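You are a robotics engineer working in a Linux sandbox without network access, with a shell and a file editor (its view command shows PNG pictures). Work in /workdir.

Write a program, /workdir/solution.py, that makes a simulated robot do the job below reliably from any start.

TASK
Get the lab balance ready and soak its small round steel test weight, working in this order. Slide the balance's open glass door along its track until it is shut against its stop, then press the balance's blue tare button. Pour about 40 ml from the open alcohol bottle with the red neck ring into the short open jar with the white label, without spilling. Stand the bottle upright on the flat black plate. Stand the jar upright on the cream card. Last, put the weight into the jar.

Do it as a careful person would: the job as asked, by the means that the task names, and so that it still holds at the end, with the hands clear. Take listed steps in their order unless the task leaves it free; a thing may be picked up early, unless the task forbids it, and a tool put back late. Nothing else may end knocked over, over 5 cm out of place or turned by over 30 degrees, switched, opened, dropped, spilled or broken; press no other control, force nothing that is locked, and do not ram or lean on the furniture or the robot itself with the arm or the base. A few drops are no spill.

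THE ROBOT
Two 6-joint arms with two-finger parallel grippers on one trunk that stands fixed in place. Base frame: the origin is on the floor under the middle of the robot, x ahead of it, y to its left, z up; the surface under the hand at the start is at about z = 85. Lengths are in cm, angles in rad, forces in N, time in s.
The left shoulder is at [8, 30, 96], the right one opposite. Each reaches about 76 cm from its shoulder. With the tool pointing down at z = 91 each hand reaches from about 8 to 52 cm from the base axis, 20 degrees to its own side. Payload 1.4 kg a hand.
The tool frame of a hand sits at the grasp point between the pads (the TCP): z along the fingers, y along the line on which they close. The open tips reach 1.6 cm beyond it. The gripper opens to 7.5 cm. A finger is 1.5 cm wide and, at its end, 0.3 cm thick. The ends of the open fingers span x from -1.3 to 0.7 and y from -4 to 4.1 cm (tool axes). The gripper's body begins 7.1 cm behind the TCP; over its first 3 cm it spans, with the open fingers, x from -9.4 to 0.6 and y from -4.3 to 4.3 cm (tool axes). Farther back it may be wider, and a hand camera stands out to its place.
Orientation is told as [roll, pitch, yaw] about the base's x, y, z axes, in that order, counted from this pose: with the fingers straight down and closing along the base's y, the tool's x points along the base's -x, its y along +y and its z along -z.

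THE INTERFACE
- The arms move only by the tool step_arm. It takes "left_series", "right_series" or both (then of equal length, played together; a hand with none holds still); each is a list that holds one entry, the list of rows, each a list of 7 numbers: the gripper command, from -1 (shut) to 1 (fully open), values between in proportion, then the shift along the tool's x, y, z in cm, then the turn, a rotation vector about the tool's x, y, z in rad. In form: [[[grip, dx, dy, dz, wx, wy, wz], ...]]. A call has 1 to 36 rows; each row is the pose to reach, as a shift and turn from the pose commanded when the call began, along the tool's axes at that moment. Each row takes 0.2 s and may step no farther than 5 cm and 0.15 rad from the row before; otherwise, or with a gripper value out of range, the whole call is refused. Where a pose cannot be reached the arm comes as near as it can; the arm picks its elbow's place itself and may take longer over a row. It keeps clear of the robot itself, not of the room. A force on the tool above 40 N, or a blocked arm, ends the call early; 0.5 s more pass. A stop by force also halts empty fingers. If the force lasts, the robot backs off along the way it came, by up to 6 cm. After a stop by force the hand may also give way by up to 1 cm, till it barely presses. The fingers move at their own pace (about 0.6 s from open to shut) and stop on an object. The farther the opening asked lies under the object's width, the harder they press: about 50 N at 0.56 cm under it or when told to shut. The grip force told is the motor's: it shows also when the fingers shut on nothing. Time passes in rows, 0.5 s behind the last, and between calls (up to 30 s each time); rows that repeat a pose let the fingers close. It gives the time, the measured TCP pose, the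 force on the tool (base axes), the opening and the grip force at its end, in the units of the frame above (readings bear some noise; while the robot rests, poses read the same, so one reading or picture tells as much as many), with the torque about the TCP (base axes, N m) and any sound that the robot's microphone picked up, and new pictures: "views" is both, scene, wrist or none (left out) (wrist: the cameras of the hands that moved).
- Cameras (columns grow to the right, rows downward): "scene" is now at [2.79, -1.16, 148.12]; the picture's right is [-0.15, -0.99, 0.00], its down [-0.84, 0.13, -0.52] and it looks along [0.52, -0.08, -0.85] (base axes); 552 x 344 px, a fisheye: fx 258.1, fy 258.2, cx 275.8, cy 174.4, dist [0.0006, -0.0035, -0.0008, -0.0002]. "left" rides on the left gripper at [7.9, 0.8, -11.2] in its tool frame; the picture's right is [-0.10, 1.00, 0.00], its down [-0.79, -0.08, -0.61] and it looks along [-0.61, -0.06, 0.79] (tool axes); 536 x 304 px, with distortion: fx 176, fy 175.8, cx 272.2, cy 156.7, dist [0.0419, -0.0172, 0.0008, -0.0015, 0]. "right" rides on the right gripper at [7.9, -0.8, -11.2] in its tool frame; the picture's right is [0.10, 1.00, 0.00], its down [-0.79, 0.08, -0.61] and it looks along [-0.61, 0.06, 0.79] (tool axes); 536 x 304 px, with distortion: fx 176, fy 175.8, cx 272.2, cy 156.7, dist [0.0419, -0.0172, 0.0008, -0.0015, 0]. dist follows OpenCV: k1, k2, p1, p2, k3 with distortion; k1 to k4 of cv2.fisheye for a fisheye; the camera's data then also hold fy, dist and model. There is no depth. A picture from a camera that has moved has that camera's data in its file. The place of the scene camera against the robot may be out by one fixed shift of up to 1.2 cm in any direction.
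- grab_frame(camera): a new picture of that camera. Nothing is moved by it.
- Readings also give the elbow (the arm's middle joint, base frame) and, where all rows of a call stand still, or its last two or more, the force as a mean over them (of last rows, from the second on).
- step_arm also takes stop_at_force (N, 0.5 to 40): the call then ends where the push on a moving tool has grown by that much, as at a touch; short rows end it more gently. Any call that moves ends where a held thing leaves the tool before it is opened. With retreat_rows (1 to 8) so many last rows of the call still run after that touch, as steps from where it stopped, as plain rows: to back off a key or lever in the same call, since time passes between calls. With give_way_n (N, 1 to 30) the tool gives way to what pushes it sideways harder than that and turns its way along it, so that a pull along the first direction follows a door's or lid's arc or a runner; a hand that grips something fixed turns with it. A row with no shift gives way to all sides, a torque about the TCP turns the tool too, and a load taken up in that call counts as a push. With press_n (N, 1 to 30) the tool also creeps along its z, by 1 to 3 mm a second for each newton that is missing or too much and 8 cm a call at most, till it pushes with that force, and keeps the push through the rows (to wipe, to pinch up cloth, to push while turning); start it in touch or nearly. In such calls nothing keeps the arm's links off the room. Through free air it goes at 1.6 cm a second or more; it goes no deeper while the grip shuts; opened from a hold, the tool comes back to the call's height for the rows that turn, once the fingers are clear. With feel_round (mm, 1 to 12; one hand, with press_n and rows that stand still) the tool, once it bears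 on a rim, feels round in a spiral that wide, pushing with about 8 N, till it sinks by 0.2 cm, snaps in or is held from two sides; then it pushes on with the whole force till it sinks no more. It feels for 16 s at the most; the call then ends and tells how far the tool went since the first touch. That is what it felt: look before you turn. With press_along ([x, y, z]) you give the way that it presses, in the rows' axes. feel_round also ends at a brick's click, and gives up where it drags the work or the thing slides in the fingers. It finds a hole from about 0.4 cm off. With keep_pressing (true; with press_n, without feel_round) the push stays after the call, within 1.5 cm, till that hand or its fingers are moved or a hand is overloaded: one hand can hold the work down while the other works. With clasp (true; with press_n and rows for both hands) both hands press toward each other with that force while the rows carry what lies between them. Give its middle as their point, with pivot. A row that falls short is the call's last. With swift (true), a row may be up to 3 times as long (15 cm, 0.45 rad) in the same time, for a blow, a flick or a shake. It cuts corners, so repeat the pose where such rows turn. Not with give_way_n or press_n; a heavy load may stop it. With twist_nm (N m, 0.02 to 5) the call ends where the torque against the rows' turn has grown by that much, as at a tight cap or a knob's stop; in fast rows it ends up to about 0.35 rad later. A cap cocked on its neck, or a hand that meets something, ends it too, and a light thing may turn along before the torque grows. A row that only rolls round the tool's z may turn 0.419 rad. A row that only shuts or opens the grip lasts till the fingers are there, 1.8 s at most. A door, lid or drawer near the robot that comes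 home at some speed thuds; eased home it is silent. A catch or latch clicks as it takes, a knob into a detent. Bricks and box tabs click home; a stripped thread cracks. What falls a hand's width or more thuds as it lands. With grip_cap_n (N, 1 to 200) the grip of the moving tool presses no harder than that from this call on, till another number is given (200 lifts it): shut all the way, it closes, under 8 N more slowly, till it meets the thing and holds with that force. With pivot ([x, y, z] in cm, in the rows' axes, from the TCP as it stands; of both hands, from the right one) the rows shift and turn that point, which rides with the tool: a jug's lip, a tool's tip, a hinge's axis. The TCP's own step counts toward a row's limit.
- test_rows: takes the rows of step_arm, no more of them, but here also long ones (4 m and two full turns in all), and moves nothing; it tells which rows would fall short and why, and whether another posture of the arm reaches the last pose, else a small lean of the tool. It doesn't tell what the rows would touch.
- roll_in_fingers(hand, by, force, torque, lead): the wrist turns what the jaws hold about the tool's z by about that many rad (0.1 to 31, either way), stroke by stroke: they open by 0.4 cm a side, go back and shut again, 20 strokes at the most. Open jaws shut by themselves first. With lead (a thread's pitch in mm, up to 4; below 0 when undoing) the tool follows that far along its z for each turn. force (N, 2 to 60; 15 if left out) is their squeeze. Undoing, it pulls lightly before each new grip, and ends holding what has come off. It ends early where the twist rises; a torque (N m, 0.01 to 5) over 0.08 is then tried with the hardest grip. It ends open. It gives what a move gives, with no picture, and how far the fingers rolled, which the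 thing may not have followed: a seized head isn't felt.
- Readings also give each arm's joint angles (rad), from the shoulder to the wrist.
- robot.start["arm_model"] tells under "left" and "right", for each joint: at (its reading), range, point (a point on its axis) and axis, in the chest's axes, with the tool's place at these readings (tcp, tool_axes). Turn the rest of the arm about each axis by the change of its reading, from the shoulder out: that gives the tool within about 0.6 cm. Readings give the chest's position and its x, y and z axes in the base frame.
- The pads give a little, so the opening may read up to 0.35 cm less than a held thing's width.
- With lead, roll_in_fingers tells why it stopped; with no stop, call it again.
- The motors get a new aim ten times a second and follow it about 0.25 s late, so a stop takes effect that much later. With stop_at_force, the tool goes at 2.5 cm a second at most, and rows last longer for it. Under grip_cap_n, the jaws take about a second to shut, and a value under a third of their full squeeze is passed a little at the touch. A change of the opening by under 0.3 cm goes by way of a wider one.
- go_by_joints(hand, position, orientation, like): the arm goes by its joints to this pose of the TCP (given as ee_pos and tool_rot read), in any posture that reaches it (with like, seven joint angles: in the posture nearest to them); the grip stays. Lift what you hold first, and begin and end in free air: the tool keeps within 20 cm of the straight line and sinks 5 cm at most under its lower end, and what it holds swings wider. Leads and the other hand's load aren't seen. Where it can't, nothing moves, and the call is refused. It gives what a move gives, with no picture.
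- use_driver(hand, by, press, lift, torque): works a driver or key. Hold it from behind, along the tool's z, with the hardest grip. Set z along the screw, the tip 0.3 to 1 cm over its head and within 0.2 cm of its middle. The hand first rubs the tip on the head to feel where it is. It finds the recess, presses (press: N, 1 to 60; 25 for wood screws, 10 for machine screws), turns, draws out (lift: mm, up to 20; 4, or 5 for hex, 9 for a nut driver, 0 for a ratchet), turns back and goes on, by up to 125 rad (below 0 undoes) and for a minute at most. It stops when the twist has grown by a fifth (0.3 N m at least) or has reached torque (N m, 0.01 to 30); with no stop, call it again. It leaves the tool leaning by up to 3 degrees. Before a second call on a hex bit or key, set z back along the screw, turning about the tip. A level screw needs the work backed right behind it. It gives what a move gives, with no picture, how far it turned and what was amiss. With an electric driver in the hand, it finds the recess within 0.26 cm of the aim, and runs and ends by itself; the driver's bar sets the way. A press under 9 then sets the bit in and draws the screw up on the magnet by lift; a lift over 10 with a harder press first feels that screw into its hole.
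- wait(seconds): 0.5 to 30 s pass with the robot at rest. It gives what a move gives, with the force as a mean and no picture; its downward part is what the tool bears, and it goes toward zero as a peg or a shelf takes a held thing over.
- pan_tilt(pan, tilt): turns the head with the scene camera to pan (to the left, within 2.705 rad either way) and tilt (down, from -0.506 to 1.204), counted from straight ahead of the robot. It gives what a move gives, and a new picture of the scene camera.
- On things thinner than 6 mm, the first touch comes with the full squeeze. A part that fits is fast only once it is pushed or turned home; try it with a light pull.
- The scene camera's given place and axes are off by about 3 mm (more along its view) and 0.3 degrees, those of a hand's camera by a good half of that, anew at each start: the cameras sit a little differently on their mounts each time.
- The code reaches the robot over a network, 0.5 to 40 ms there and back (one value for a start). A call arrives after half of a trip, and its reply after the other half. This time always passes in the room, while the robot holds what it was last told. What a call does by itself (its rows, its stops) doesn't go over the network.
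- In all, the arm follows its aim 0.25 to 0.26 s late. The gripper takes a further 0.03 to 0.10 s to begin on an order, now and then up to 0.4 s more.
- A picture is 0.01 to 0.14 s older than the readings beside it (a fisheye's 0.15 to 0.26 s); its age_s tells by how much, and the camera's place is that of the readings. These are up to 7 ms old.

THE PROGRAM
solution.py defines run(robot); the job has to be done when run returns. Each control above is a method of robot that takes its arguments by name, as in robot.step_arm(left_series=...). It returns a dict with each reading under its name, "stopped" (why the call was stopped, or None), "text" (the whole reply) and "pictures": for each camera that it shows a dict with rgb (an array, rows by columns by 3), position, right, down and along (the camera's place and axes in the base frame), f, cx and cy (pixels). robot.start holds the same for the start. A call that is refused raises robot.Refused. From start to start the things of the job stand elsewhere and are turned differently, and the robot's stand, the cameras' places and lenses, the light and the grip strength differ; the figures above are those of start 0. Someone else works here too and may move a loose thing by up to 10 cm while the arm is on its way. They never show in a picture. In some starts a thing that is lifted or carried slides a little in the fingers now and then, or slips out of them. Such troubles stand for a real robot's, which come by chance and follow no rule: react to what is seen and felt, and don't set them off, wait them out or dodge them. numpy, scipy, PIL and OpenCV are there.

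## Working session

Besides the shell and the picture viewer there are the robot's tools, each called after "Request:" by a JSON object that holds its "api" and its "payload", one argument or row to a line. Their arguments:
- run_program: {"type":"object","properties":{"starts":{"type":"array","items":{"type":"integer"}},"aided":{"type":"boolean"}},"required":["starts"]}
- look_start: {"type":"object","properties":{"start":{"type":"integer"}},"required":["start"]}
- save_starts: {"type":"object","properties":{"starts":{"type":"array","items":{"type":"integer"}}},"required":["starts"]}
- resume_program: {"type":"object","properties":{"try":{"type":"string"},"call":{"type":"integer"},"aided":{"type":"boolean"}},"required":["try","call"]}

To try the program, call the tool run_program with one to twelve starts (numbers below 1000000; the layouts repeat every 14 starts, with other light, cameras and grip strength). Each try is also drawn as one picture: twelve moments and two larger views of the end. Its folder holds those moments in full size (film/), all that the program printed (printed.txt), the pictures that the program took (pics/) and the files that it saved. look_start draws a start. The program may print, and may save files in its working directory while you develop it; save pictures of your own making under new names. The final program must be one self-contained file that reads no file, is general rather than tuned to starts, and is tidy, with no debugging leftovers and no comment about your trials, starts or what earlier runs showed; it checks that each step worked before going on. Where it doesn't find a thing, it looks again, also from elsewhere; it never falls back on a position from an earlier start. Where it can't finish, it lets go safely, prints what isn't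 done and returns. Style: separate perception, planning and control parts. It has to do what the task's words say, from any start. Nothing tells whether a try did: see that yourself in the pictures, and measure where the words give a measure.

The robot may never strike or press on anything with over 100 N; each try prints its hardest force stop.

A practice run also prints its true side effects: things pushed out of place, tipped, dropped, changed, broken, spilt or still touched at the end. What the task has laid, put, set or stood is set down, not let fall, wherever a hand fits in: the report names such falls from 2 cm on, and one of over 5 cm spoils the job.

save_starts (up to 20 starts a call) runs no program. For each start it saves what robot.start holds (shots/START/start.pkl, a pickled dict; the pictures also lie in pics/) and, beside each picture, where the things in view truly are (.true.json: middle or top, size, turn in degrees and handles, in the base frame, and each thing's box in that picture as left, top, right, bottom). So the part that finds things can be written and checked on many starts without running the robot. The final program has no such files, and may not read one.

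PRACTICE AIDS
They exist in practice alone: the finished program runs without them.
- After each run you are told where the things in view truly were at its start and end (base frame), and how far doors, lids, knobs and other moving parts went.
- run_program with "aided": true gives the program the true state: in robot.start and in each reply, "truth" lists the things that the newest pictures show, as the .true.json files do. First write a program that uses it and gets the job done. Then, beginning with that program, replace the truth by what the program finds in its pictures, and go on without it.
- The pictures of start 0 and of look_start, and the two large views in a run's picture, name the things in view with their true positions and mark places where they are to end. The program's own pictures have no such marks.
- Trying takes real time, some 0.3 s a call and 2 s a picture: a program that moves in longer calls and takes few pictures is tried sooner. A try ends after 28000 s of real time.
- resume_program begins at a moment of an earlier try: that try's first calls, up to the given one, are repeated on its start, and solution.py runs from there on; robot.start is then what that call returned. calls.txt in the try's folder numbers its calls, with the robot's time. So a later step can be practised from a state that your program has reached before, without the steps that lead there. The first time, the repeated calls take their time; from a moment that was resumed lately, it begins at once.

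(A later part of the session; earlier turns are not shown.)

```bash
cd /workdir; cat src/1c_edges.py src/1d_belief.py
```

```text
def sample(image, pixels):
    """The image's values at these places, interpolated."""
    flat = np.float32(pixels).reshape(-1, 2)
    padded = np.resize(flat, (-(-len(flat) // 1024), 1024, 2))
    values = cv2.remap(image, padded, None, cv2.INTER_LINEAR, borderMode=cv2.BORDER_REPLICATE)
    return values.reshape((-1,) + image.shape[2:])[:len(flat)].reshape(pixels.shape[:-1] + image.shape[2:])


class Edges:
    """The edges in a picture."""

    DIRECTIONS = 12
    FAINT = 0.02

    def __init__(self, view):
        self.view = view
        smooth = cv2.GaussianBlur(np.float32(view.rgb), (0, 0), 0.7)
        self.tones = np.sqrt(smooth / smooth.mean())
        self.slopes = [cv2.Scharr(self.tones, cv2.CV_32F, *order) / 32 for order in ((1, 0), (0, 1))]
        self.maps = {}

    def _strength(self, across, along):
        """From 0 to 1: how clear an edge is, from the slopes of the tones across and along it."""
        clear = np.maximum(across - 1.2 * along, 0)
        return clear / (clear + self.FAINT)

    def _map(self, direction):
        """For each pixel, how near it is to an edge that faces this way, less the chance of that."""
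        if direction not in self.maps:
            angle = direction * np.pi / self.DIRECTIONS
            c, s = float(np.cos(angle)), float(np.sin(angle))
            across, along = (norm(a * self.slopes[0] + b * self.slopes[1]) for a, b in ((c, s), (-s, c)))
            beside = [cv2.warpAffine(across, np.array([[1, 0, k * c], [0, 1, k * s]]), across.shape[::-1])
                      for k in (-1, 1)]
            crests = self._strength(across, along) * (across >= np.maximum(*beside))
            near = cv2.GaussianBlur(cv2.dilate(crests, np.ones((2, 2), np.uint8)), (0, 0), 0.8)
            self.maps[direction] = near - 0.7 * cv2.blur(near, (11, 11))
        return self.maps[direction]

    def nearness(self, pixels, normals):
        """How well each of several placings (the first axis of pixels) of an outline lies on edges."""
        directions = np.round(np.arctan2(normals[:, 1], normals[:, 0]) / np.pi * self.DIRECTIONS) % self.DIRECTIONS
        return sum(sample(self._map(k), pixels[:, directions == k] + 0.5).sum(1)
                   for k in np.unique(directions)) / len(normals)

    def beside(self, pixels, normals, reach):
        """For each pixel, how far along its normal the likeliest edge lies, and how clear it is."""
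        steps = np.arange(-reach - 0.5, reach + 0.6, 0.5)
        tangents = normals[:, ::-1] * (1, -1)
        line = pixels[:, None] + steps[:, None] * normals[:, None]
        strip = line[:, :, None] + np.array([-1, 0, 1])[:, None] * tangents[:, None, None]
        slopes = np.stack([sample(slope, strip).mean(2) for slope in self.slopes], -1)
        across, along = (norm(np.einsum("nscd,nd->nsc", slopes, axis)) for axis in (normals, tangents))
        before, here, after = across[:, :-2], across[:, 1:-1], across[:, 2:]
        strength = self._strength(across, along)[:, 1:-1] * ((here >= before) & (here > after))
        offsets = steps[1:-1] + 0.25 * (after - before) / np.maximum(2 * here - before - after, 1e-6)
        best = (strength * np.exp(-(steps[1:-1] / reach) ** 2)).argmax(1)[:, None]
        strength, offsets = (np.take_along_axis(x, best, 1)[:, 0] for x in (strength, offsets))
        return np.where(strength > 0, offsets, 0), strength

    def segments(self):
        """The ends of the straight pieces of edge."""
        grey = np.uint8(np.clip(self.tones.mean(2) ** 2 * 100, 0, 255))
        found = cv2.createLineSegmentDetector(cv2.LSD_REFINE_STD, 1.0, 0.6, 1.0).detect(grey)[0]
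        ends = np.zeros((0, 2, 2)) if found is None else found.reshape(-1, 2, 2)
        return ends[(norm(ends[:, 0] - ends[:, 1]) > 12) & self.view.shows(ends.mean(1), 4)]


Match = namedtuple("Match", "pose quality shown information pull")


class OutlineFit:
    """Fits a body's outline to a picture's edges. A move is a turn about the body's middle and a shift."""

    def __init__(self, edges, camera, body, pose, hidden):
        self.edges, self.camera, self.body, self.pose, self.hidden = edges, camera, body, pose, hidden
        self.view, self.middle = edges.view, carried(pose, body.middle)
        self.scale = self.view.focal[0] / norm(self.middle - camera.p)

    def _pixels(self, points):
        return self.view.pixels(within(self.camera, points))

    def _moved(self, move):
        turn = rot(move[:3])
        return Pose(self.middle + move[3:] + turn @ (self.pose.p - self.middle), turn @ self.pose.R)

    def _outline(self, pose, spacing):
        """The visible points of the outline, their pixels and normals, and the share that is visible."""
        count = int(np.clip(self.scale * self.body.size * (5 + 4 * len(self.body.rings)) / spacing, 40, 600 / spacing))
        points, tangents = self.body.outline(within(pose, self.camera.p), count)
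        points, tangents = carried(pose, points), tangents @ pose.R.T
        pixels = self._pixels(points)
        shown = self.view.shows(pixels, 4) & ~self.hidden(points)
        along = unit(self._pixels(points + 0.01 * tangents) - pixels + 1e-9)
        return points[shown], pixels[shown], along[shown, ::-1] * (1, -1), shown.mean()

    def _search(self, covariance):
        """The likeliest of the shifts that the covariance allows."""
        points, _, normals, _ = self._outline(self.pose, 5)
        if len(points) < 10:
            return np.zeros(6)
        frame = swing(UP, unit(self.middle - self.camera.p))
        spread = frame.T @ covariance[3:, 3:] @ frame
        steps = np.array([1, 1, min(norm(self.middle - self.camera.p) / self.body.size, 5)]) * 1.5 / self.scale
        counts = np.minimum(3 * np.sqrt(np.diag(spread)) / steps, 60).astype(int)
        shifts = np.stack(np.meshgrid(*[np.arange(-n, n + 1) * s for n, s in zip(counts, steps)]), -1).reshape(-1, 3)
        odds = (shifts @ np.linalg.inv(spread + np.diag(steps ** 2) / 9) * shifts).sum(1)
        shifts, odds = shifts[odds < 10] @ frame.T, odds[odds < 10]
        scores = np.concatenate([self.edges.nearness(self._pixels(points + part[:, None]), normals)
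                                 for part in np.array_split(shifts, len(shifts) // 3000 + 1)])
        return np.r_[0, 0, 0, shifts[(scores - 0.006 * odds).argmax()]]

    def match(self, covariance):
        """Where the body shows, near its expected pose, and what that tells about the move."""
        move, prior = self._search(covariance), np.linalg.inv(covariance)
        for reach in (3, 3, 2.5, 2, 2, 1.5):
            points, pixels, normals, shown = self._outline(self._moved(move), 2.5)
            if len(points) < 10:
                return Match(self.pose, 0.0, 0.0, None, None)
            offsets, strength = self.edges.beside(pixels, normals, reach)
            gains = np.stack([((self._pixels(points + 0.01 * axis) - pixels) * normals).sum(1) / 0.01
                              for axis in np.eye(3)], -1)
            gains = np.c_[np.cross(points - self.middle - move[3:], gains), gains]
            noise = 0.6 + 0.5 * self.body.error * self.scale
            weights = strength / (1 + (offsets / reach * 2.5) ** 2) ** 2 / noise ** 2 * min(1, 40 / len(points))
            information = gains.T @ (gains * weights[:, None])
            pull = gains.T @ (weights * offsets) + information @ move
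            move = np.linalg.solve(prior + information, pull)
        quality = np.mean(np.minimum(strength * 3, 1) * np.exp(-(offsets / 1.2) ** 2))
        return Match(self._moved(move), quality, shown, information, pull)


def fit_directions(ends, directions, covariance, view, camera):
    """What straight pieces of edge tell about the camera's turn, given directions that lines have.

    The unknowns are the camera's turn and, for each level direction, its turn about the vertical.
    """
    rays, lengths = view.sights(ends) @ camera.R.T, norm(ends[:, 0] - ends[:, 1])
    planes, middles = unit(np.cross(rays[:, 0], rays[:, 1])), unit(rays.sum(1))
    owners = np.r_[-1, np.repeat(np.arange(len(directions)), 2)]
    lines = np.array([UP] + [compass(heading + k * np.pi / 2) for heading in directions for k in (0, 1)])
    slant = np.sqrt(np.maximum(1 - (lines @ middles.T) ** 2, 0.05))
    misses = lines @ planes.T / slant
    gains = np.cross(planes[None], lines[:, None]) / slant[..., None]
    gains = np.concatenate([gains, -gains[..., 2:] * (owners[:, None, None] == np.arange(len(directions)))], -1)
    noise = np.hypot(0.25 * DEG, 0.35 / lengths)
    sizes, axes = np.linalg.eigh(covariance)
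    grid = lattice(*[np.linspace(-3.5, 3.5, 17)] * 3)
    moves = grid[norm(grid) < 3.6] * np.sqrt(sizes[-3:]) @ axes[:, -3:].T
    wide, prior, index = np.sqrt(sizes[-1]) * 0.22, np.linalg.inv(covariance), np.arange(len(ends))

    def support(moves, extra):
        nearest = np.abs(misses + np.einsum("dsk,mk->mds", gains, moves)).min(1)
        return (np.exp(-0.5 * nearest ** 2 / (noise ** 2 + extra ** 2)) @ np.minimum(lengths, 80)
                * np.exp(-0.015 * (moves @ prior * moves).sum(1)))

    results = []
    for move in moves[np.argsort(-support(moves, wide))[:24]]:
        for extra in wide * np.array([1.2, 0.8, 0.4, 0.2, 0, 0]):
            line = np.abs(misses + gains @ move).argmin(0)
            gain, miss, spread = gains[line, index], misses[line, index], noise ** 2 + extra ** 2
            weights = 0.5 / spread / (1 + (miss + gain @ move) ** 2 / spread / 2) ** 3
            information, pull = gain.T @ (gain * weights[:, None]), -gain.T @ (weights * miss)
            move = np.linalg.solve(prior + information, pull)
        results.append((support(move[None], 0)[0], information, pull))
    return max(results, key=lambda result: result[0])[1:]


class Belief:
    """A Kalman filter over named groups of unknowns."""

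    def __init__(self):
        self.index, self.mean, self.covariance = {}, np.zeros(0), np.zeros((0, 0))

    def __getitem__(self, name):
        return self.mean[self.index[name]]

    def __contains__(self, name):
        return name in self.index

    def spread(self, name):
        return np.sqrt(np.diag(self.covariance)[self.index[name]])

    def copy(self):
        return dict(self.index), self.mean.copy(), self.covariance.copy()

    def restore(self, copy):
        self.index, self.mean, self.covariance = copy

    def reset(self, name, mean, spread):
        """Start a group anew."""
        if name not in self.index:
            self.index[name] = slice(len(self.mean), len(self.mean) + len(spread))
            self.mean, self.covariance = np.pad(self.mean, (0, len(spread))), np.pad(self.covariance, (0, len(spread)))
        self.loosen(name, spread, keep=0.0)
        self.mean[self.index[name]] = mean

    def loosen(self, name, spread, keep=1.0):
        """Let a group have changed by chance; keep is the share of its value that stays."""
        part = self.index[name]
        keep = np.broadcast_to(keep, len(spread))
        self.mean[part] *= keep
        self.covariance[part] *= keep[:, None]
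        self.covariance[:, part] *= keep
        self.covariance[part, part] += np.diag(np.square(spread))

    def gains(self, effects):
        """A matrix from all unknowns to some quantity, from (name, rows of effects) pairs."""
        matrix = np.zeros((len(effects[0][1][0]), len(self.mean)))
        for name, rows in effects:
            matrix[:, self.index[name]] += np.transpose(rows)
        return matrix

    def motions(self, effects, point):
        """The gains of a frame's turn and of the shift of this point on it."""
        gains = self.gains(effects)
        gains[3:] += np.cross(gains[:3].T, point).T
        return gains

    def about(self, gains):
        return gains @ self.covariance @ gains.T

    def learn(self, gains, information, pull, doubt):
        """Take in a measurement of gains @ change, with a further error of covariance doubt."""
        covariance = self.about(gains) + doubt
        blend = self.covariance @ gains.T @ np.linalg.inv(np.eye(len(pull)) + information @ covariance)
        self.mean = self.mean + blend @ pull
        self.covariance = self.covariance - blend @ information @ gains @ self.covariance
        self.covariance = (self.covariance + self.covariance.T) / 2


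# A pose, and for each unknown that it depends on, the motions (turn, shift of the origin) that it causes.
Frame = namedtuple("Frame", "pose effects")


def turns(point, axes):
    return np.c_[axes, np.cross(point, axes)]


def slides(axes):
    return np.c_[np.zeros_like(axes), axes]
```

```bash
cd /workdir; cat src/1e_colours.py src/1f_scene.py
```

```text
def ramp(x, low, high):
    return np.clip((x - low) / (high - low), 0, 1)


def bench_grid(middle, radius, step):
    offsets = np.arange(-radius, radius + step / 2, step)
    grid = np.stack(np.meshgrid(offsets, offsets, [0.0], indexing="ij"), -1).reshape(-1, 3)
    return level(middle) + UP * BENCH + grid[norm(grid) <= radius]


def colour_classes(view, camera):
    """How much each pixel looks like each material, judged against the bench's blue mat."""
    logs = np.log(np.float32(view.rgb) + 6)
    pixels = view.pixels(within(camera, bench_grid(np.array([52.0, 0, 0]), 45, 1.0)))
    seen = sample(logs, pixels[view.shows(pixels)] if view.shows(pixels).sum() > 50 else pixels)
    seen = seen[seen.mean(1) >= np.percentile(seen.mean(1), 30)]
    blueness = seen[:, 2] - seen[:, 0]
    mat = np.median(seen[blueness >= np.percentile(blueness, 65)], 0)
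    for _ in range(3):
        mat = np.average(seen, 0, np.exp(-(norm(seen - mat) / 0.15) ** 2) + 1e-9)
    red, green, blue = np.moveaxis(np.float32(logs - mat), 2, 0)
    light, warmth, tint = (red + green + blue) / 3, red - blue, green - (red + blue) / 2
    plain = ramp(abs(tint + 0.02), 0.14, 0.08)
    grey = ramp(warmth, 0.08, 0.22) * plain
    return {"mat": ramp(abs(warmth), 0.2, 0.08) * plain * ramp(light, -0.6, -0.35) * ramp(light, 0.35, 0.2),
            "cream": ramp(warmth, 0.38, 0.47) * ramp(light, 0.1, 0.35) * plain,
            "dark": ramp(light, -0.6, -0.95),
            "grey": grey,
            "white": grey * ramp(light, -0.25, 0.05) * ramp(warmth, 0.55, 0.45),
            "steel": grey * ramp(light, 0.35, 0.15),
            "red": cv2.dilate(ramp(tint, -0.08, -0.2) * ramp(warmth, 0.3, 0.5), np.ones((2, 2), np.uint8)),
            "glint": ramp(norm(logs - cv2.medianBlur(logs, 5)), 0.04, 0.25)}


def round_about(radius, heights):
    """Points before and beside a round thing whose x axis faces the camera."""
    front = circle(radius, 0, 12)
    return np.vstack([front[front[:, 0] > 0.1], lattice([0], (-radius, radius), heights)])


def flat_template(name, material, least):
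    x, y = np.array(FLATS[name][:2]) / 2
    inside = lattice(np.linspace(0.8 - x, x - 0.8, 5), np.linspace(0.8 - y, y - 0.8, 4), [0])
    outside = np.vstack([lattice(np.linspace(-x, x, 5), (-y - 1, y + 1), [0]),
                         lattice((-x - 1, x + 1), np.linspace(-y, y, 4), [0])])
    return Template(1.5, 180, least, [(material, 0.7, inside), (material, -0.6, outside), ("clear", 0.3, outside)])


# A search pattern: its step in cm, the turns to try in degrees (0: it faces the camera), the least
# score of a find, and (material, weight, points) for what the picture should show.
Template = namedtuple("Template", "step span least marks")
TEMPLATES = {
    "balance": Template(2.0, 360, 0.75, [
        ("white", 0.3, lattice(np.linspace(-14, 14, 8), (-8, 0, 8), [3])),
        ("white", 0.25, lattice([-14], (-8, 0, 8), (12, 20, 28))),
        ("white", 0.15, np.vstack([lattice([6], (-10.2, 10.2), (14, 18, 22, 26, 30))])),
        ("white", -0.2, np.vstack([circle(2.5, 10.1, 6) + (-2.6, 0, 0), lattice([-14], (-6, 6), [36])])),
        ("mat", 0.3, np.vstack([lattice(np.linspace(-14, 16, 7), [13], [0]), lattice([19.5], (-6, 0, 6, 11), [0])]))]),
    "card": flat_template("card", "cream", 0.65),
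    "plate": flat_template("plate", "dark", 0.8),
    "bottle": Template(0.8, 0, 0.75, [
        ("red", 0.6, circle(1.85, 11, 12)), ("red", -0.3, lattice([0], [0], (7, 11))),
        ("grey", 0.35, lattice([0], (-2, 0, 2), (0.5, 2.5, 4.5, 6.5))), ("clear", 0.2, round_about(4.2, (0, 2, 4)))]),
    "jar": Template(0.8, 0, 0.85, [
        ("white", 0.35, circle(2.45, 7.35, 12)), ("grey", 0.4, lattice([0.8], (-2, 0, 2), (0, 1.5, 3))),
        ("clear", 0.4, round_about(3.9, (0, 2, 4, 6))), ("red", -0.3, circle(1.85, 11, 12))]),
    "beaker": Template(0.8, 0, 0.6, [
        ("glint", 0.5, circle(3.7, 9.5, 16)), ("glint", 0.4, circle(3.2, 0.2, 12)),
        ("mat", 0.2, lattice([0], (-2, 0, 2), (5, 9.5))), ("clear", 0.2, round_about(4.8, (0, 3, 6)))]),
    "weight": Template(0.5, 0, 0.8, [
        ("steel", 0.6, lattice([0], (-0.6, 0, 0.6), (0.3, 1.2, 2.1))),
        ("clear", 0.5, np.vstack([round_about(2.5, (0, 2, 4)), [(-2, 0, 4.5)]])),
        ("steel", -0.4, np.vstack([round_about(2.5, (0, 2, 4)), [(-2, 0, 4.5)]]))]),
}


def template_scores(view, camera, classes, template, places):
    """How well a template fits at each place (x, y, yaw)."""
    feet = np.c_[places[:, :2], np.full(len(places), BENCH)]
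    yaws = places[:, 2] if template.span else np.arctan2(*(camera.p - feet).T[1::-1])
    frames = np.float32(camera.R.T @ rot(yaws[:, None] * UP))
    origins, scores = np.float32(within(camera, feet)), 0
    for material, weight, points in template.marks:
        pixels = view.pixels(origins[:, None] + np.float32(points) @ np.swapaxes(frames, 1, 2))
        scores = scores + weight * (sample(classes[material], pixels) * view.shows(pixels)).mean(1)
    return scores


def likely_places(view, camera, classes, template, feet, count=6):
    """The few places (x, y, yaw) near these feet where a template fits best, with their scores."""
    feet = feet[view.shows(view.pixels(within(camera, feet)), 0)]
    if not len(feet):
        return []
    places = np.vstack([np.c_[feet[:, :2], np.full(len(feet), yaw * DEG)] for yaw in range(0, template.span or 1, 12)])
    scores = np.concatenate([template_scores(view, camera, classes, template, part)
                             for part in np.array_split(places, len(places) // 20000 + 1)])
    nearby = lattice(*[np.linspace(-1, 1, 7)] * 2, np.linspace(-1, 1, 7) if template.span else [0])
    found = []
    for _ in range(count):
        best = places[scores.argmax()]
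        close = best + nearby * (template.step, template.step, 9 * DEG)
        fine = template_scores(view, camera, classes, template, close)
        found.append((close[fine.argmax()], fine.max()))
        scores[norm(places[:, :2] - best[:2]) < 3 * template.step + 1] = -1
    return found


def main_direction(edges, camera):
    """The level direction, within a quarter turn, that most straight edges have."""
    ends = edges.segments()
    rays = edges.view.sights(ends) @ camera.R.T
    planes = unit(np.cross(rays[:, 0], rays[:, 1]))
    headings, tried = np.arctan2(planes[:, 1], planes[:, 0]), np.arange(0, 90, 0.25) * DEG
    weights = norm(ends[:, 0] - ends[:, 1]) * (abs(planes[:, 2]) > 0.15)
    return tried[(np.exp(-(wrap(4 * (headings - tried[:, None])) / (6 * DEG)) ** 2) @ weights).argmax()]


def mat_corners(view, camera, classes):
    """Points round the large stretches of mat that a picture shows."""
    cells = np.moveaxis(np.indices(Clutter.CELLS[:2] + (1,)), 0, -1)[:, :, 0] + Clutter.LOW
    pixels = view.pixels(within(camera, cells))
    mat = ndimage.binary_opening((sample(classes["mat"], pixels) > 0.5) & view.shows(pixels), iterations=2)
    labels = ndimage.label(mat)[0]
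    sizes = np.bincount(labels[mat], minlength=1)
    points = cells[sizes[labels] >= 0.25 * sizes.max()]
    return np.vstack([points - 5 * UP, points + 5 * UP])


def mat_bearing(view):
    """The direction from the robot to the middle of the mat."""
    corners = mat_corners(view, view.pose, colour_classes(view, view.pose))
    return np.percentile(np.arctan2(corners[:, 1], corners[:, 0]), (2, 98)).mean()


class Clutter:
    """The room taken by whatever else stands on the mat: all that one picture cannot show to be free."""

    LOW, CELLS = np.array([10.0, -100.0, BENCH]), (100, 200, 36)

    def __init__(self, view, camera, classes, bench):
        cells = np.moveaxis(np.indices(self.CELLS), 0, -1) + self.LOW
        pixels = view.pixels(within(camera, cells))
        taken = (sample(classes["mat"], pixels) < 0.2) & view.shows(pixels)
        taken[..., 0] &= (sample(classes["clear"], pixels[:, :, 0]) < 0.2) & bench.holds(cells[:, :, 0], -2)
        self.distances = ndimage.distance_transform_edt(~np.minimum.accumulate(taken, 2))

    def distance(self, points):
        return ndimage.map_coordinates(self.distances, np.moveaxis(points - self.LOW, -1, 0), order=1, cval=50.0)


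def spreads(turn, shift):
    return np.r_[np.full(3, turn * DEG), np.full(3, shift)]


def adjusted(belief, frame, name):
    """A frame moved by a small unknown turn and shift along its own axes."""
    change, (p, R) = belief[name], frame.pose
    return Frame(joined(frame.pose, Pose(change[3:], rot(change[:3]))),
                 frame.effects + [(name, np.vstack([turns(p, R.T), slides(R.T)]))])


class TrueArm:
    """Where an arm truly is: its readings, with what the belief holds of their errors."""

    OFFSETS = np.array([0.4, 0.35, 0.15, 2.3, 1.9, 2.4]) * DEG
    SAG = np.array([0, 0.95, 1.4, 1.5, 8.5, 0]) * 1e-2 * DEG
    HAND_MIDDLE = np.array([-3.0, 0.0, -12.0])
    DRIFT = spreads(0.12, 0.12)

    def __init__(self, belief, side, kinematics, reading):
        self.belief, self.side, self.kinematics = belief, side, kinematics
        self.reading, self.opening = reading, OPEN
        belief.reset((side, "base"), 0, spreads(0.55, 1.0))
        belief.reset((side, "offsets"), 0, self.OFFSETS)
        belief.reset((side, "drift"), 0, self.DRIFT)
        belief.reset((side, "mount"), 0, spreads(0.17, 0.17))
        # The readings are calibrated to give the tool's place, though not its turn, in the first posture.
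        tool = self.tool()
        gains = belief.motions(tool.effects, tool.pose.p)[3:]
        belief.learn(gains, np.eye(3) / 0.5 ** 2, (reading.p - tool.pose.p) / 0.5 ** 2, 0)

    def note(self, reading, opening):
        """Take in new readings; the farther the arm has moved, the less is known of their error."""
        keep = np.exp(-norm(self.kinematics.joints(reading) - self.kinematics.joints(self.reading)) / 0.3)
        self.belief.loosen((self.side, "drift"), self.DRIFT * np.sqrt(1 - keep ** 2), keep)
        self.reading, self.opening = reading, opening

    def tool(self, reading=None):
        """The frame of the tool when the readings give this pose."""
        reading, kinematics = reading or self.reading, self.kinematics
        joints = kinematics.joints(reading)
        plain, points, axes = kinematics.forward(joints)
        sag = self.SAG * (np.cross(axes, carried(plain, self.HAND_MIDDLE) - points) @ -UP)
        bent, points, axes = kinematics.forward(joints + sag + self.belief[self.side, "offsets"])
        base = adjusted(self.belief, Frame(Pose(kinematics.base, np.eye(3)), []), (self.side, "base"))
        pose = joined(base.pose, shifted(joined(bent, relative(plain, reading)), -kinematics.base))
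        frame = Frame(pose, base.effects + [((self.side, "offsets"), turns(points, axes))])
        return adjusted(self.belief, frame, (self.side, "drift"))

    def reading_for(self, pose):
        """What the readings give when the tool truly has this pose."""
        reading = pose
        for _ in range(3):
            reading = joined(reading, relative(self.tool(reading).pose, pose))
        return reading

    def camera(self, view):
        tool = self.tool()
        frame = Frame(joined(tool.pose, relative(self.reading, view.pose)), tool.effects)
        return adjusted(self.belief, frame, (self.side, "mount"))

    def bodies(self):
        pose = self.tool().pose
        return [(hand_body(self.opening), pose), (forearm_body(self.kinematics.posture(pose)[1]), STANDING)]


STANDING = Pose(np.zeros(3), np.eye(3))
LYING = Pose(np.array([-1.5, 0.0, SHAPES["weight"].radius]), rot([0, np.pi / 2, 0]))
Held = namedtuple("Held", "side name pose")


class Look:
    """One picture, from the camera named source; seen tells of each thing whether it was in its place."""

    def __init__(self, source, picture):
        self.source, self.view = source, View(picture)
        self.edges, self.seen = Edges(self.view), {}


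class Scene:
    """Estimates from the pictures where the things, the hands and the cameras truly are."""

    def __init__(self, kinematics, readings):
        self.belief = Belief()
        self.belief.reset("head", 0, spreads(0.35, 0.6))
        self.arms = {side: TrueArm(self.belief, side, kinematics[side], readings[side]) for side in SIDES}
        self.rests = {}
        self.held = self.bench = self.clutter = None

    def resting(self):
        """The names of the known things that are in no hand."""
        return [name for name in self.rests if not (self.held and name == self.held.name)]

    def camera(self, look):
        if look.source in SIDES:
            return self.arms[look.source].camera(look.view)
        return adjusted(self.belief, Frame(look.view.pose, []), "head")

    def thing(self, name):
        if self.held and name == self.held.name:
            tool = adjusted(self.belief, self.arms[self.held.side].tool(), "held")
            return Frame(joined(tool.pose, self.held.pose), tool.effects)
        owner = "balance" if name in ("button", "knob") else name
        x, y, yaw = self.belief[owner]
        pose = Pose(np.array([x, y, BENCH]), rot(UP * yaw))
        effects = [(owner, np.vstack([slides(np.eye(3)[:2]), turns(pose.p, UP[None])]))]
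        if name == "knob":
            pose = shifted(pose, -self.belief["gap"] * pose.R[:, 0])
            effects.append(("gap", slides(-pose.R.T[:1])))
        return Frame(joined(pose, self.rests[owner]), effects)

    def expect(self, name, place, spread, rest=STANDING):
        """Believe a thing to be at place (x, y, yaw), resting on the bench in this way."""
        self.belief.reset(name, place, (spread, spread, 5 * DEG))
        self.rests[name] = rest

    def expect_gap(self, gap, spread):
        """Believe the door to stand open by so much."""
        self.belief.reset("gap", gap, [spread])

    def take(self, side, name):
        """The thing is now between the pads, which have centred it."""
        tool, thing = self.arms[side].tool().pose, relative(self.arms[side].tool().pose, self.thing(name).pose)
        square = swing(thing.R[:, 2], unit(thing.R[:, 2] * (1, 0, 1)))
        self.held = Held(side, name, Pose(square @ thing.p * (1, 0, 1), square @ thing.R))
        self.belief.reset("held", 0, (0.4 * DEG, 0.6 * DEG, 0.4 * DEG, 0.1, 0.05, 0.1))

    def release(self, spread, rest=STANDING):
        """The held thing is now on the bench, about below where it was held."""
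        name, pose = self.held.name, self.thing(self.held.name).pose
        self.held = None
        self.expect(name, (*pose.p[:2], 0), spread, rest)

    def forget(self, name):
        """The thing is no longer in a hand or on the bench."""
        self.held = None if self.held and self.held.name == name else self.held
        self.rests.pop(name, None)

    def _solids(self, but):
        """The arms and the things that can hide another."""
        names = {"balance", "bottle", "jar", "weight"} & set(self.rests) - {but}
        return ([(BODIES[name], self.thing(name).pose) for name in names]
                + [body for arm in self.arms.values() for body in arm.bodies()])

    def _orient(self, look):
        """Learn the camera's turn from upright lines and from those along the bench and the balance."""
        camera, ends = self.camera(look), look.edges.segments()
        far = camera.pose.p + 150 * look.view.sights(ends.mean(1)) @ camera.pose.R.T
        others = [(BODIES[name], self.thing(name).pose) for name in FLATS if name in self.rests]
        for body, pose in self._solids("balance") + others:
            free = ~body.covers(within(pose, camera.pose.p), within(pose, far), 0.5)
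            ends, far = ends[free], far[free]
        if len(ends) >= 8:
            gains = np.vstack([self.belief.gains(camera.effects)[:3], self.belief.gains([("room", [[1.0]])]),
                               self.belief.gains([("balance", UP[:, None])])])
            doubt = np.eye(5) * (0.15 * DEG) ** 2
            directions = [self.belief["room"][0], self.belief["balance"][2]]
            evidence = fit_directions(ends, directions, self.belief.about(gains) + doubt, look.view, camera.pose)
            self.belief.learn(gains, *evidence, doubt)

    def _match(self, look, name, loose=0):
        """Fit a thing near its believed place, loosened by these spreads; also gives a way to learn from it."""
        camera = self.camera(look)
        if name == "fingers":
            arm = self.arms[look.source]
            thing, body = arm.tool(), fingertips_body(arm.opening)
        else:
            thing, body = self.thing(name), BODIES[name]
        solids = self._solids("balance" if name in ("button", "knob") else name)

        def hidden(points):
            if name == "fingers":
                return within(thing.pose, points)[:, 2] < -1.3
            return np.any([solid.covers(within(pose, camera.pose.p), within(pose, points), 0.15)
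                           for solid, pose in solids], 0)

        fit = OutlineFit(look.edges, camera.pose, body, thing.pose, hidden)
        gains = self.belief.motions(thing.effects, fit.middle) - self.belief.motions(camera.effects, fit.middle)
        doubt = np.diag(spreads(0.1 + body.error / body.size / DEG, body.error + 0.3 / fit.scale) ** 2)
        match = fit.match(self.belief.about(gains) + doubt + np.diag(np.zeros(6) + np.square(loose)))
        return match, lambda: self.belief.learn(gains, match.information, match.pull, doubt)

    def _sight(self, look, name):
        """Whether a thing is in its place (None if too little of it would show), learning from it if so."""
        match, learn = self._match(look, name)
        seen = match.quality > LEAST_QUALITY[name]
        if seen and match.shown > 0.25:
            learn()
            return True
        return False if match.shown > 0.55 else None

    def _sight_held(self, look):
        """Like _sight, for the held thing, which may have slid in the fingers."""
        name, tool = self.held.name, self.arms[self.held.side].tool().pose
        before = self.thing(name).pose
        firm, learn = self._match(look, name)
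        loose = self._match(look, name, spreads(4, 0.6))[0]
        if loose.quality > max(firm.quality + 0.06, LEAST_QUALITY[name]):
            middle = BODIES[name].middle
            if (norm(carried(loose.pose, middle) - carried(before, middle)) > 0.25
                    or norm(loose.pose.R[:, 2] - before.R[:, 2]) > 0.25 / BODIES[name].size):
                self.held = self.held._replace(pose=relative(tool, loose.pose))
                self.belief.reset("held", 0, spreads(2, 0.3))
                firm, learn = self._match(look, name)
        if firm.quality > LEAST_QUALITY[name]:
            learn()
        return firm.quality > LEAST_QUALITY[name]

    def observe(self, look):
        """Learn from all that a picture shows of the things that are known."""
        holds = self.held and self.held.side == look.source
        if look.source in SIDES and not holds and self.arms[look.source].opening > 2.5:
            self._sight(look, "fingers")
        if holds:
            look.seen[self.held.name] = self._sight_held(look)
        self._orient(look)
        eye, balance = self.camera(look).pose.p, self.thing("balance").pose
        names = sorted(self.resting(), key=lambda name: norm(self.thing(name).pose.p - eye) + 99 * (name == "beaker"))
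        if unit(within(balance, eye) - Balance.BUTTON) @ Balance.PANEL_NORMAL > 0.35:
            names.append("button")
        if within(balance, eye)[1] > Balance.KNOB_SHUT[1]:
            names.append("knob")
        for name in names:
            if name in self.rests:
                self.belief.loosen(name, (0.02, 0.02, 0.03 * DEG))
            look.seen[name] = self._sight(look, name)

    def calibrate(self, look):
        """Observe with a hand's camera whose error is little known, but only if the things then fit."""
        belief = self.belief.copy()
        self.observe(look)
        seen = [answer for name, answer in look.seen.items() if answer is not None and name != "beaker"]
        good = sum(seen) >= max(2, 0.7 * len(seen))
        if not good:
            self.belief.restore(belief)
        return good

    def _materials(self, look, but):
        """The picture's colour classes, with the known things and all beside the bench counted as clear."""
        camera, view = self.camera(look).pose, look.view
        classes, known = colour_classes(view, camera), np.zeros(view.rgb.shape[:2], np.uint8)
        flats = [(BODIES[name], self.thing(name).pose) for name in FLATS if name in self.rests and name != but]
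        for body, pose in self._solids(but) + flats:
            for part in body.parts:
                seen = within(camera, carried(pose, part.corners))
                if (seen[:, 2] > 1).any():
                    pixels = view.pixels(seen[seen[:, 2] > 1]).clip(-999, 999)
                    cv2.fillConvexPoly(known, cv2.convexHull(np.int32(pixels.round())), 1)
        known = cv2.dilate(known, np.ones((3, 3), np.uint8))
        rays = view.sights(np.moveaxis(np.indices(view.size), 0, -1)).swapaxes(0, 1) @ camera.R.T
        spots = camera.p + rays * ((BENCH - camera.p[2]) / np.minimum(rays[..., 2:], -0.01))
        beside = np.zeros_like(known) if self.bench is None else ~self.bench.holds(spots)
        explained = np.float32(known | beside)
        for material in ("white", "grey", "steel", "glint"):
            classes[material] *= 1 - 0.5 * explained
        return dict(classes, clear=np.maximum(classes["mat"], 0.8 * explained))

    def find(self, look, name, around=None, radius=14.0, elsewhere=False):
        """Search a picture for a thing: all over the bench, round a point, or there but not at it."""
        camera, template = self.camera(look).pose, TEMPLATES[name]
        feet = (bench_grid(np.array([35.0, 0, 0]), 80, template.step) if around is None
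                else bench_grid(around, radius, template.step))
        feet = feet[self.bench.holds(feet, 2.5)]
        for other in set(self.rests) & {"balance", "bottle", "jar", "beaker"} - {name} if name in SHAPES else ():
            local = within(self.thing(other).pose, feet + 4 * UP)
            feet = feet[~np.any([part.holds(local, SHAPES[name].radius - 0.8) for part in BODIES[other].parts], 0)]
        candidates = likely_places(look.view, camera, self._materials(look, name), template, feet)
        belief, rests, options = self.belief.copy(), dict(self.rests), []
        postures = [(STANDING, 0)]
        if name == "weight" and look.source in SIDES:
            postures += [(LYING, yaw * DEG) for yaw in range(0, 360, 20)]
        for (place, score), (rest, yaw) in product(candidates, postures):
            if score > template.least - 0.2 * (look.source in SIDES) and not (
                    elsewhere and norm(place[:2] - around[:2]) < 2.5):
                self.expect(name, place + (0, 0, yaw), 0.4 * template.step + 0.3, rest)
                match = self._match(look, name)[0]
                if match.quality > LEAST_QUALITY[name] and match.shown > 0.4:
                    options.append((score + match.quality, place + (0, 0, yaw), rest))
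        if not options:
            self.belief.restore(belief)
            self.rests = rests
            return False
        _, place, rest = max(options, key=lambda option: option[0])
        self.expect(name, place, 0.4 * template.step + 0.3, rest)
        learn = self._match(look, name)[1]
        self.belief.loosen(name, (4, 4, 10 * DEG))
        learn()
        look.seen[name] = True
        return True

    def find_moved(self, look):
        """Search an observed picture for the loose things that were not in their places."""
        for name in self.resting():
            if name != "balance" and look.seen[name] is False:
                self.find(look, name, self.thing(name).pose.p)
        if "beaker" not in self.rests:
            self.find(look, "beaker")

    def survey(self, look):
        """Find in a picture of the head's camera what is not known yet."""
        camera = self.camera(look).pose
        corners = mat_corners(look.view, camera, colour_classes(look.view, camera))
        self.bench = Convex(corners if self.bench is None else np.vstack([corners, self.bench.corners]))
        for name in TEMPLATES:
            if name not in self.rests:
                self.find(look, name)
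        if "room" not in self.belief and "balance" in self.rests:
            self.belief.reset("room", main_direction(look.edges, camera), [1.5 * DEG])
            self.expect_gap(0.7 * Balance.TRACK, 3.0)
        if "balance" in self.rests:
            self.observe(look)
            camera = self.camera(look).pose
            self.clutter = Clutter(look.view, camera, self._materials(look, None), self.bench)
```

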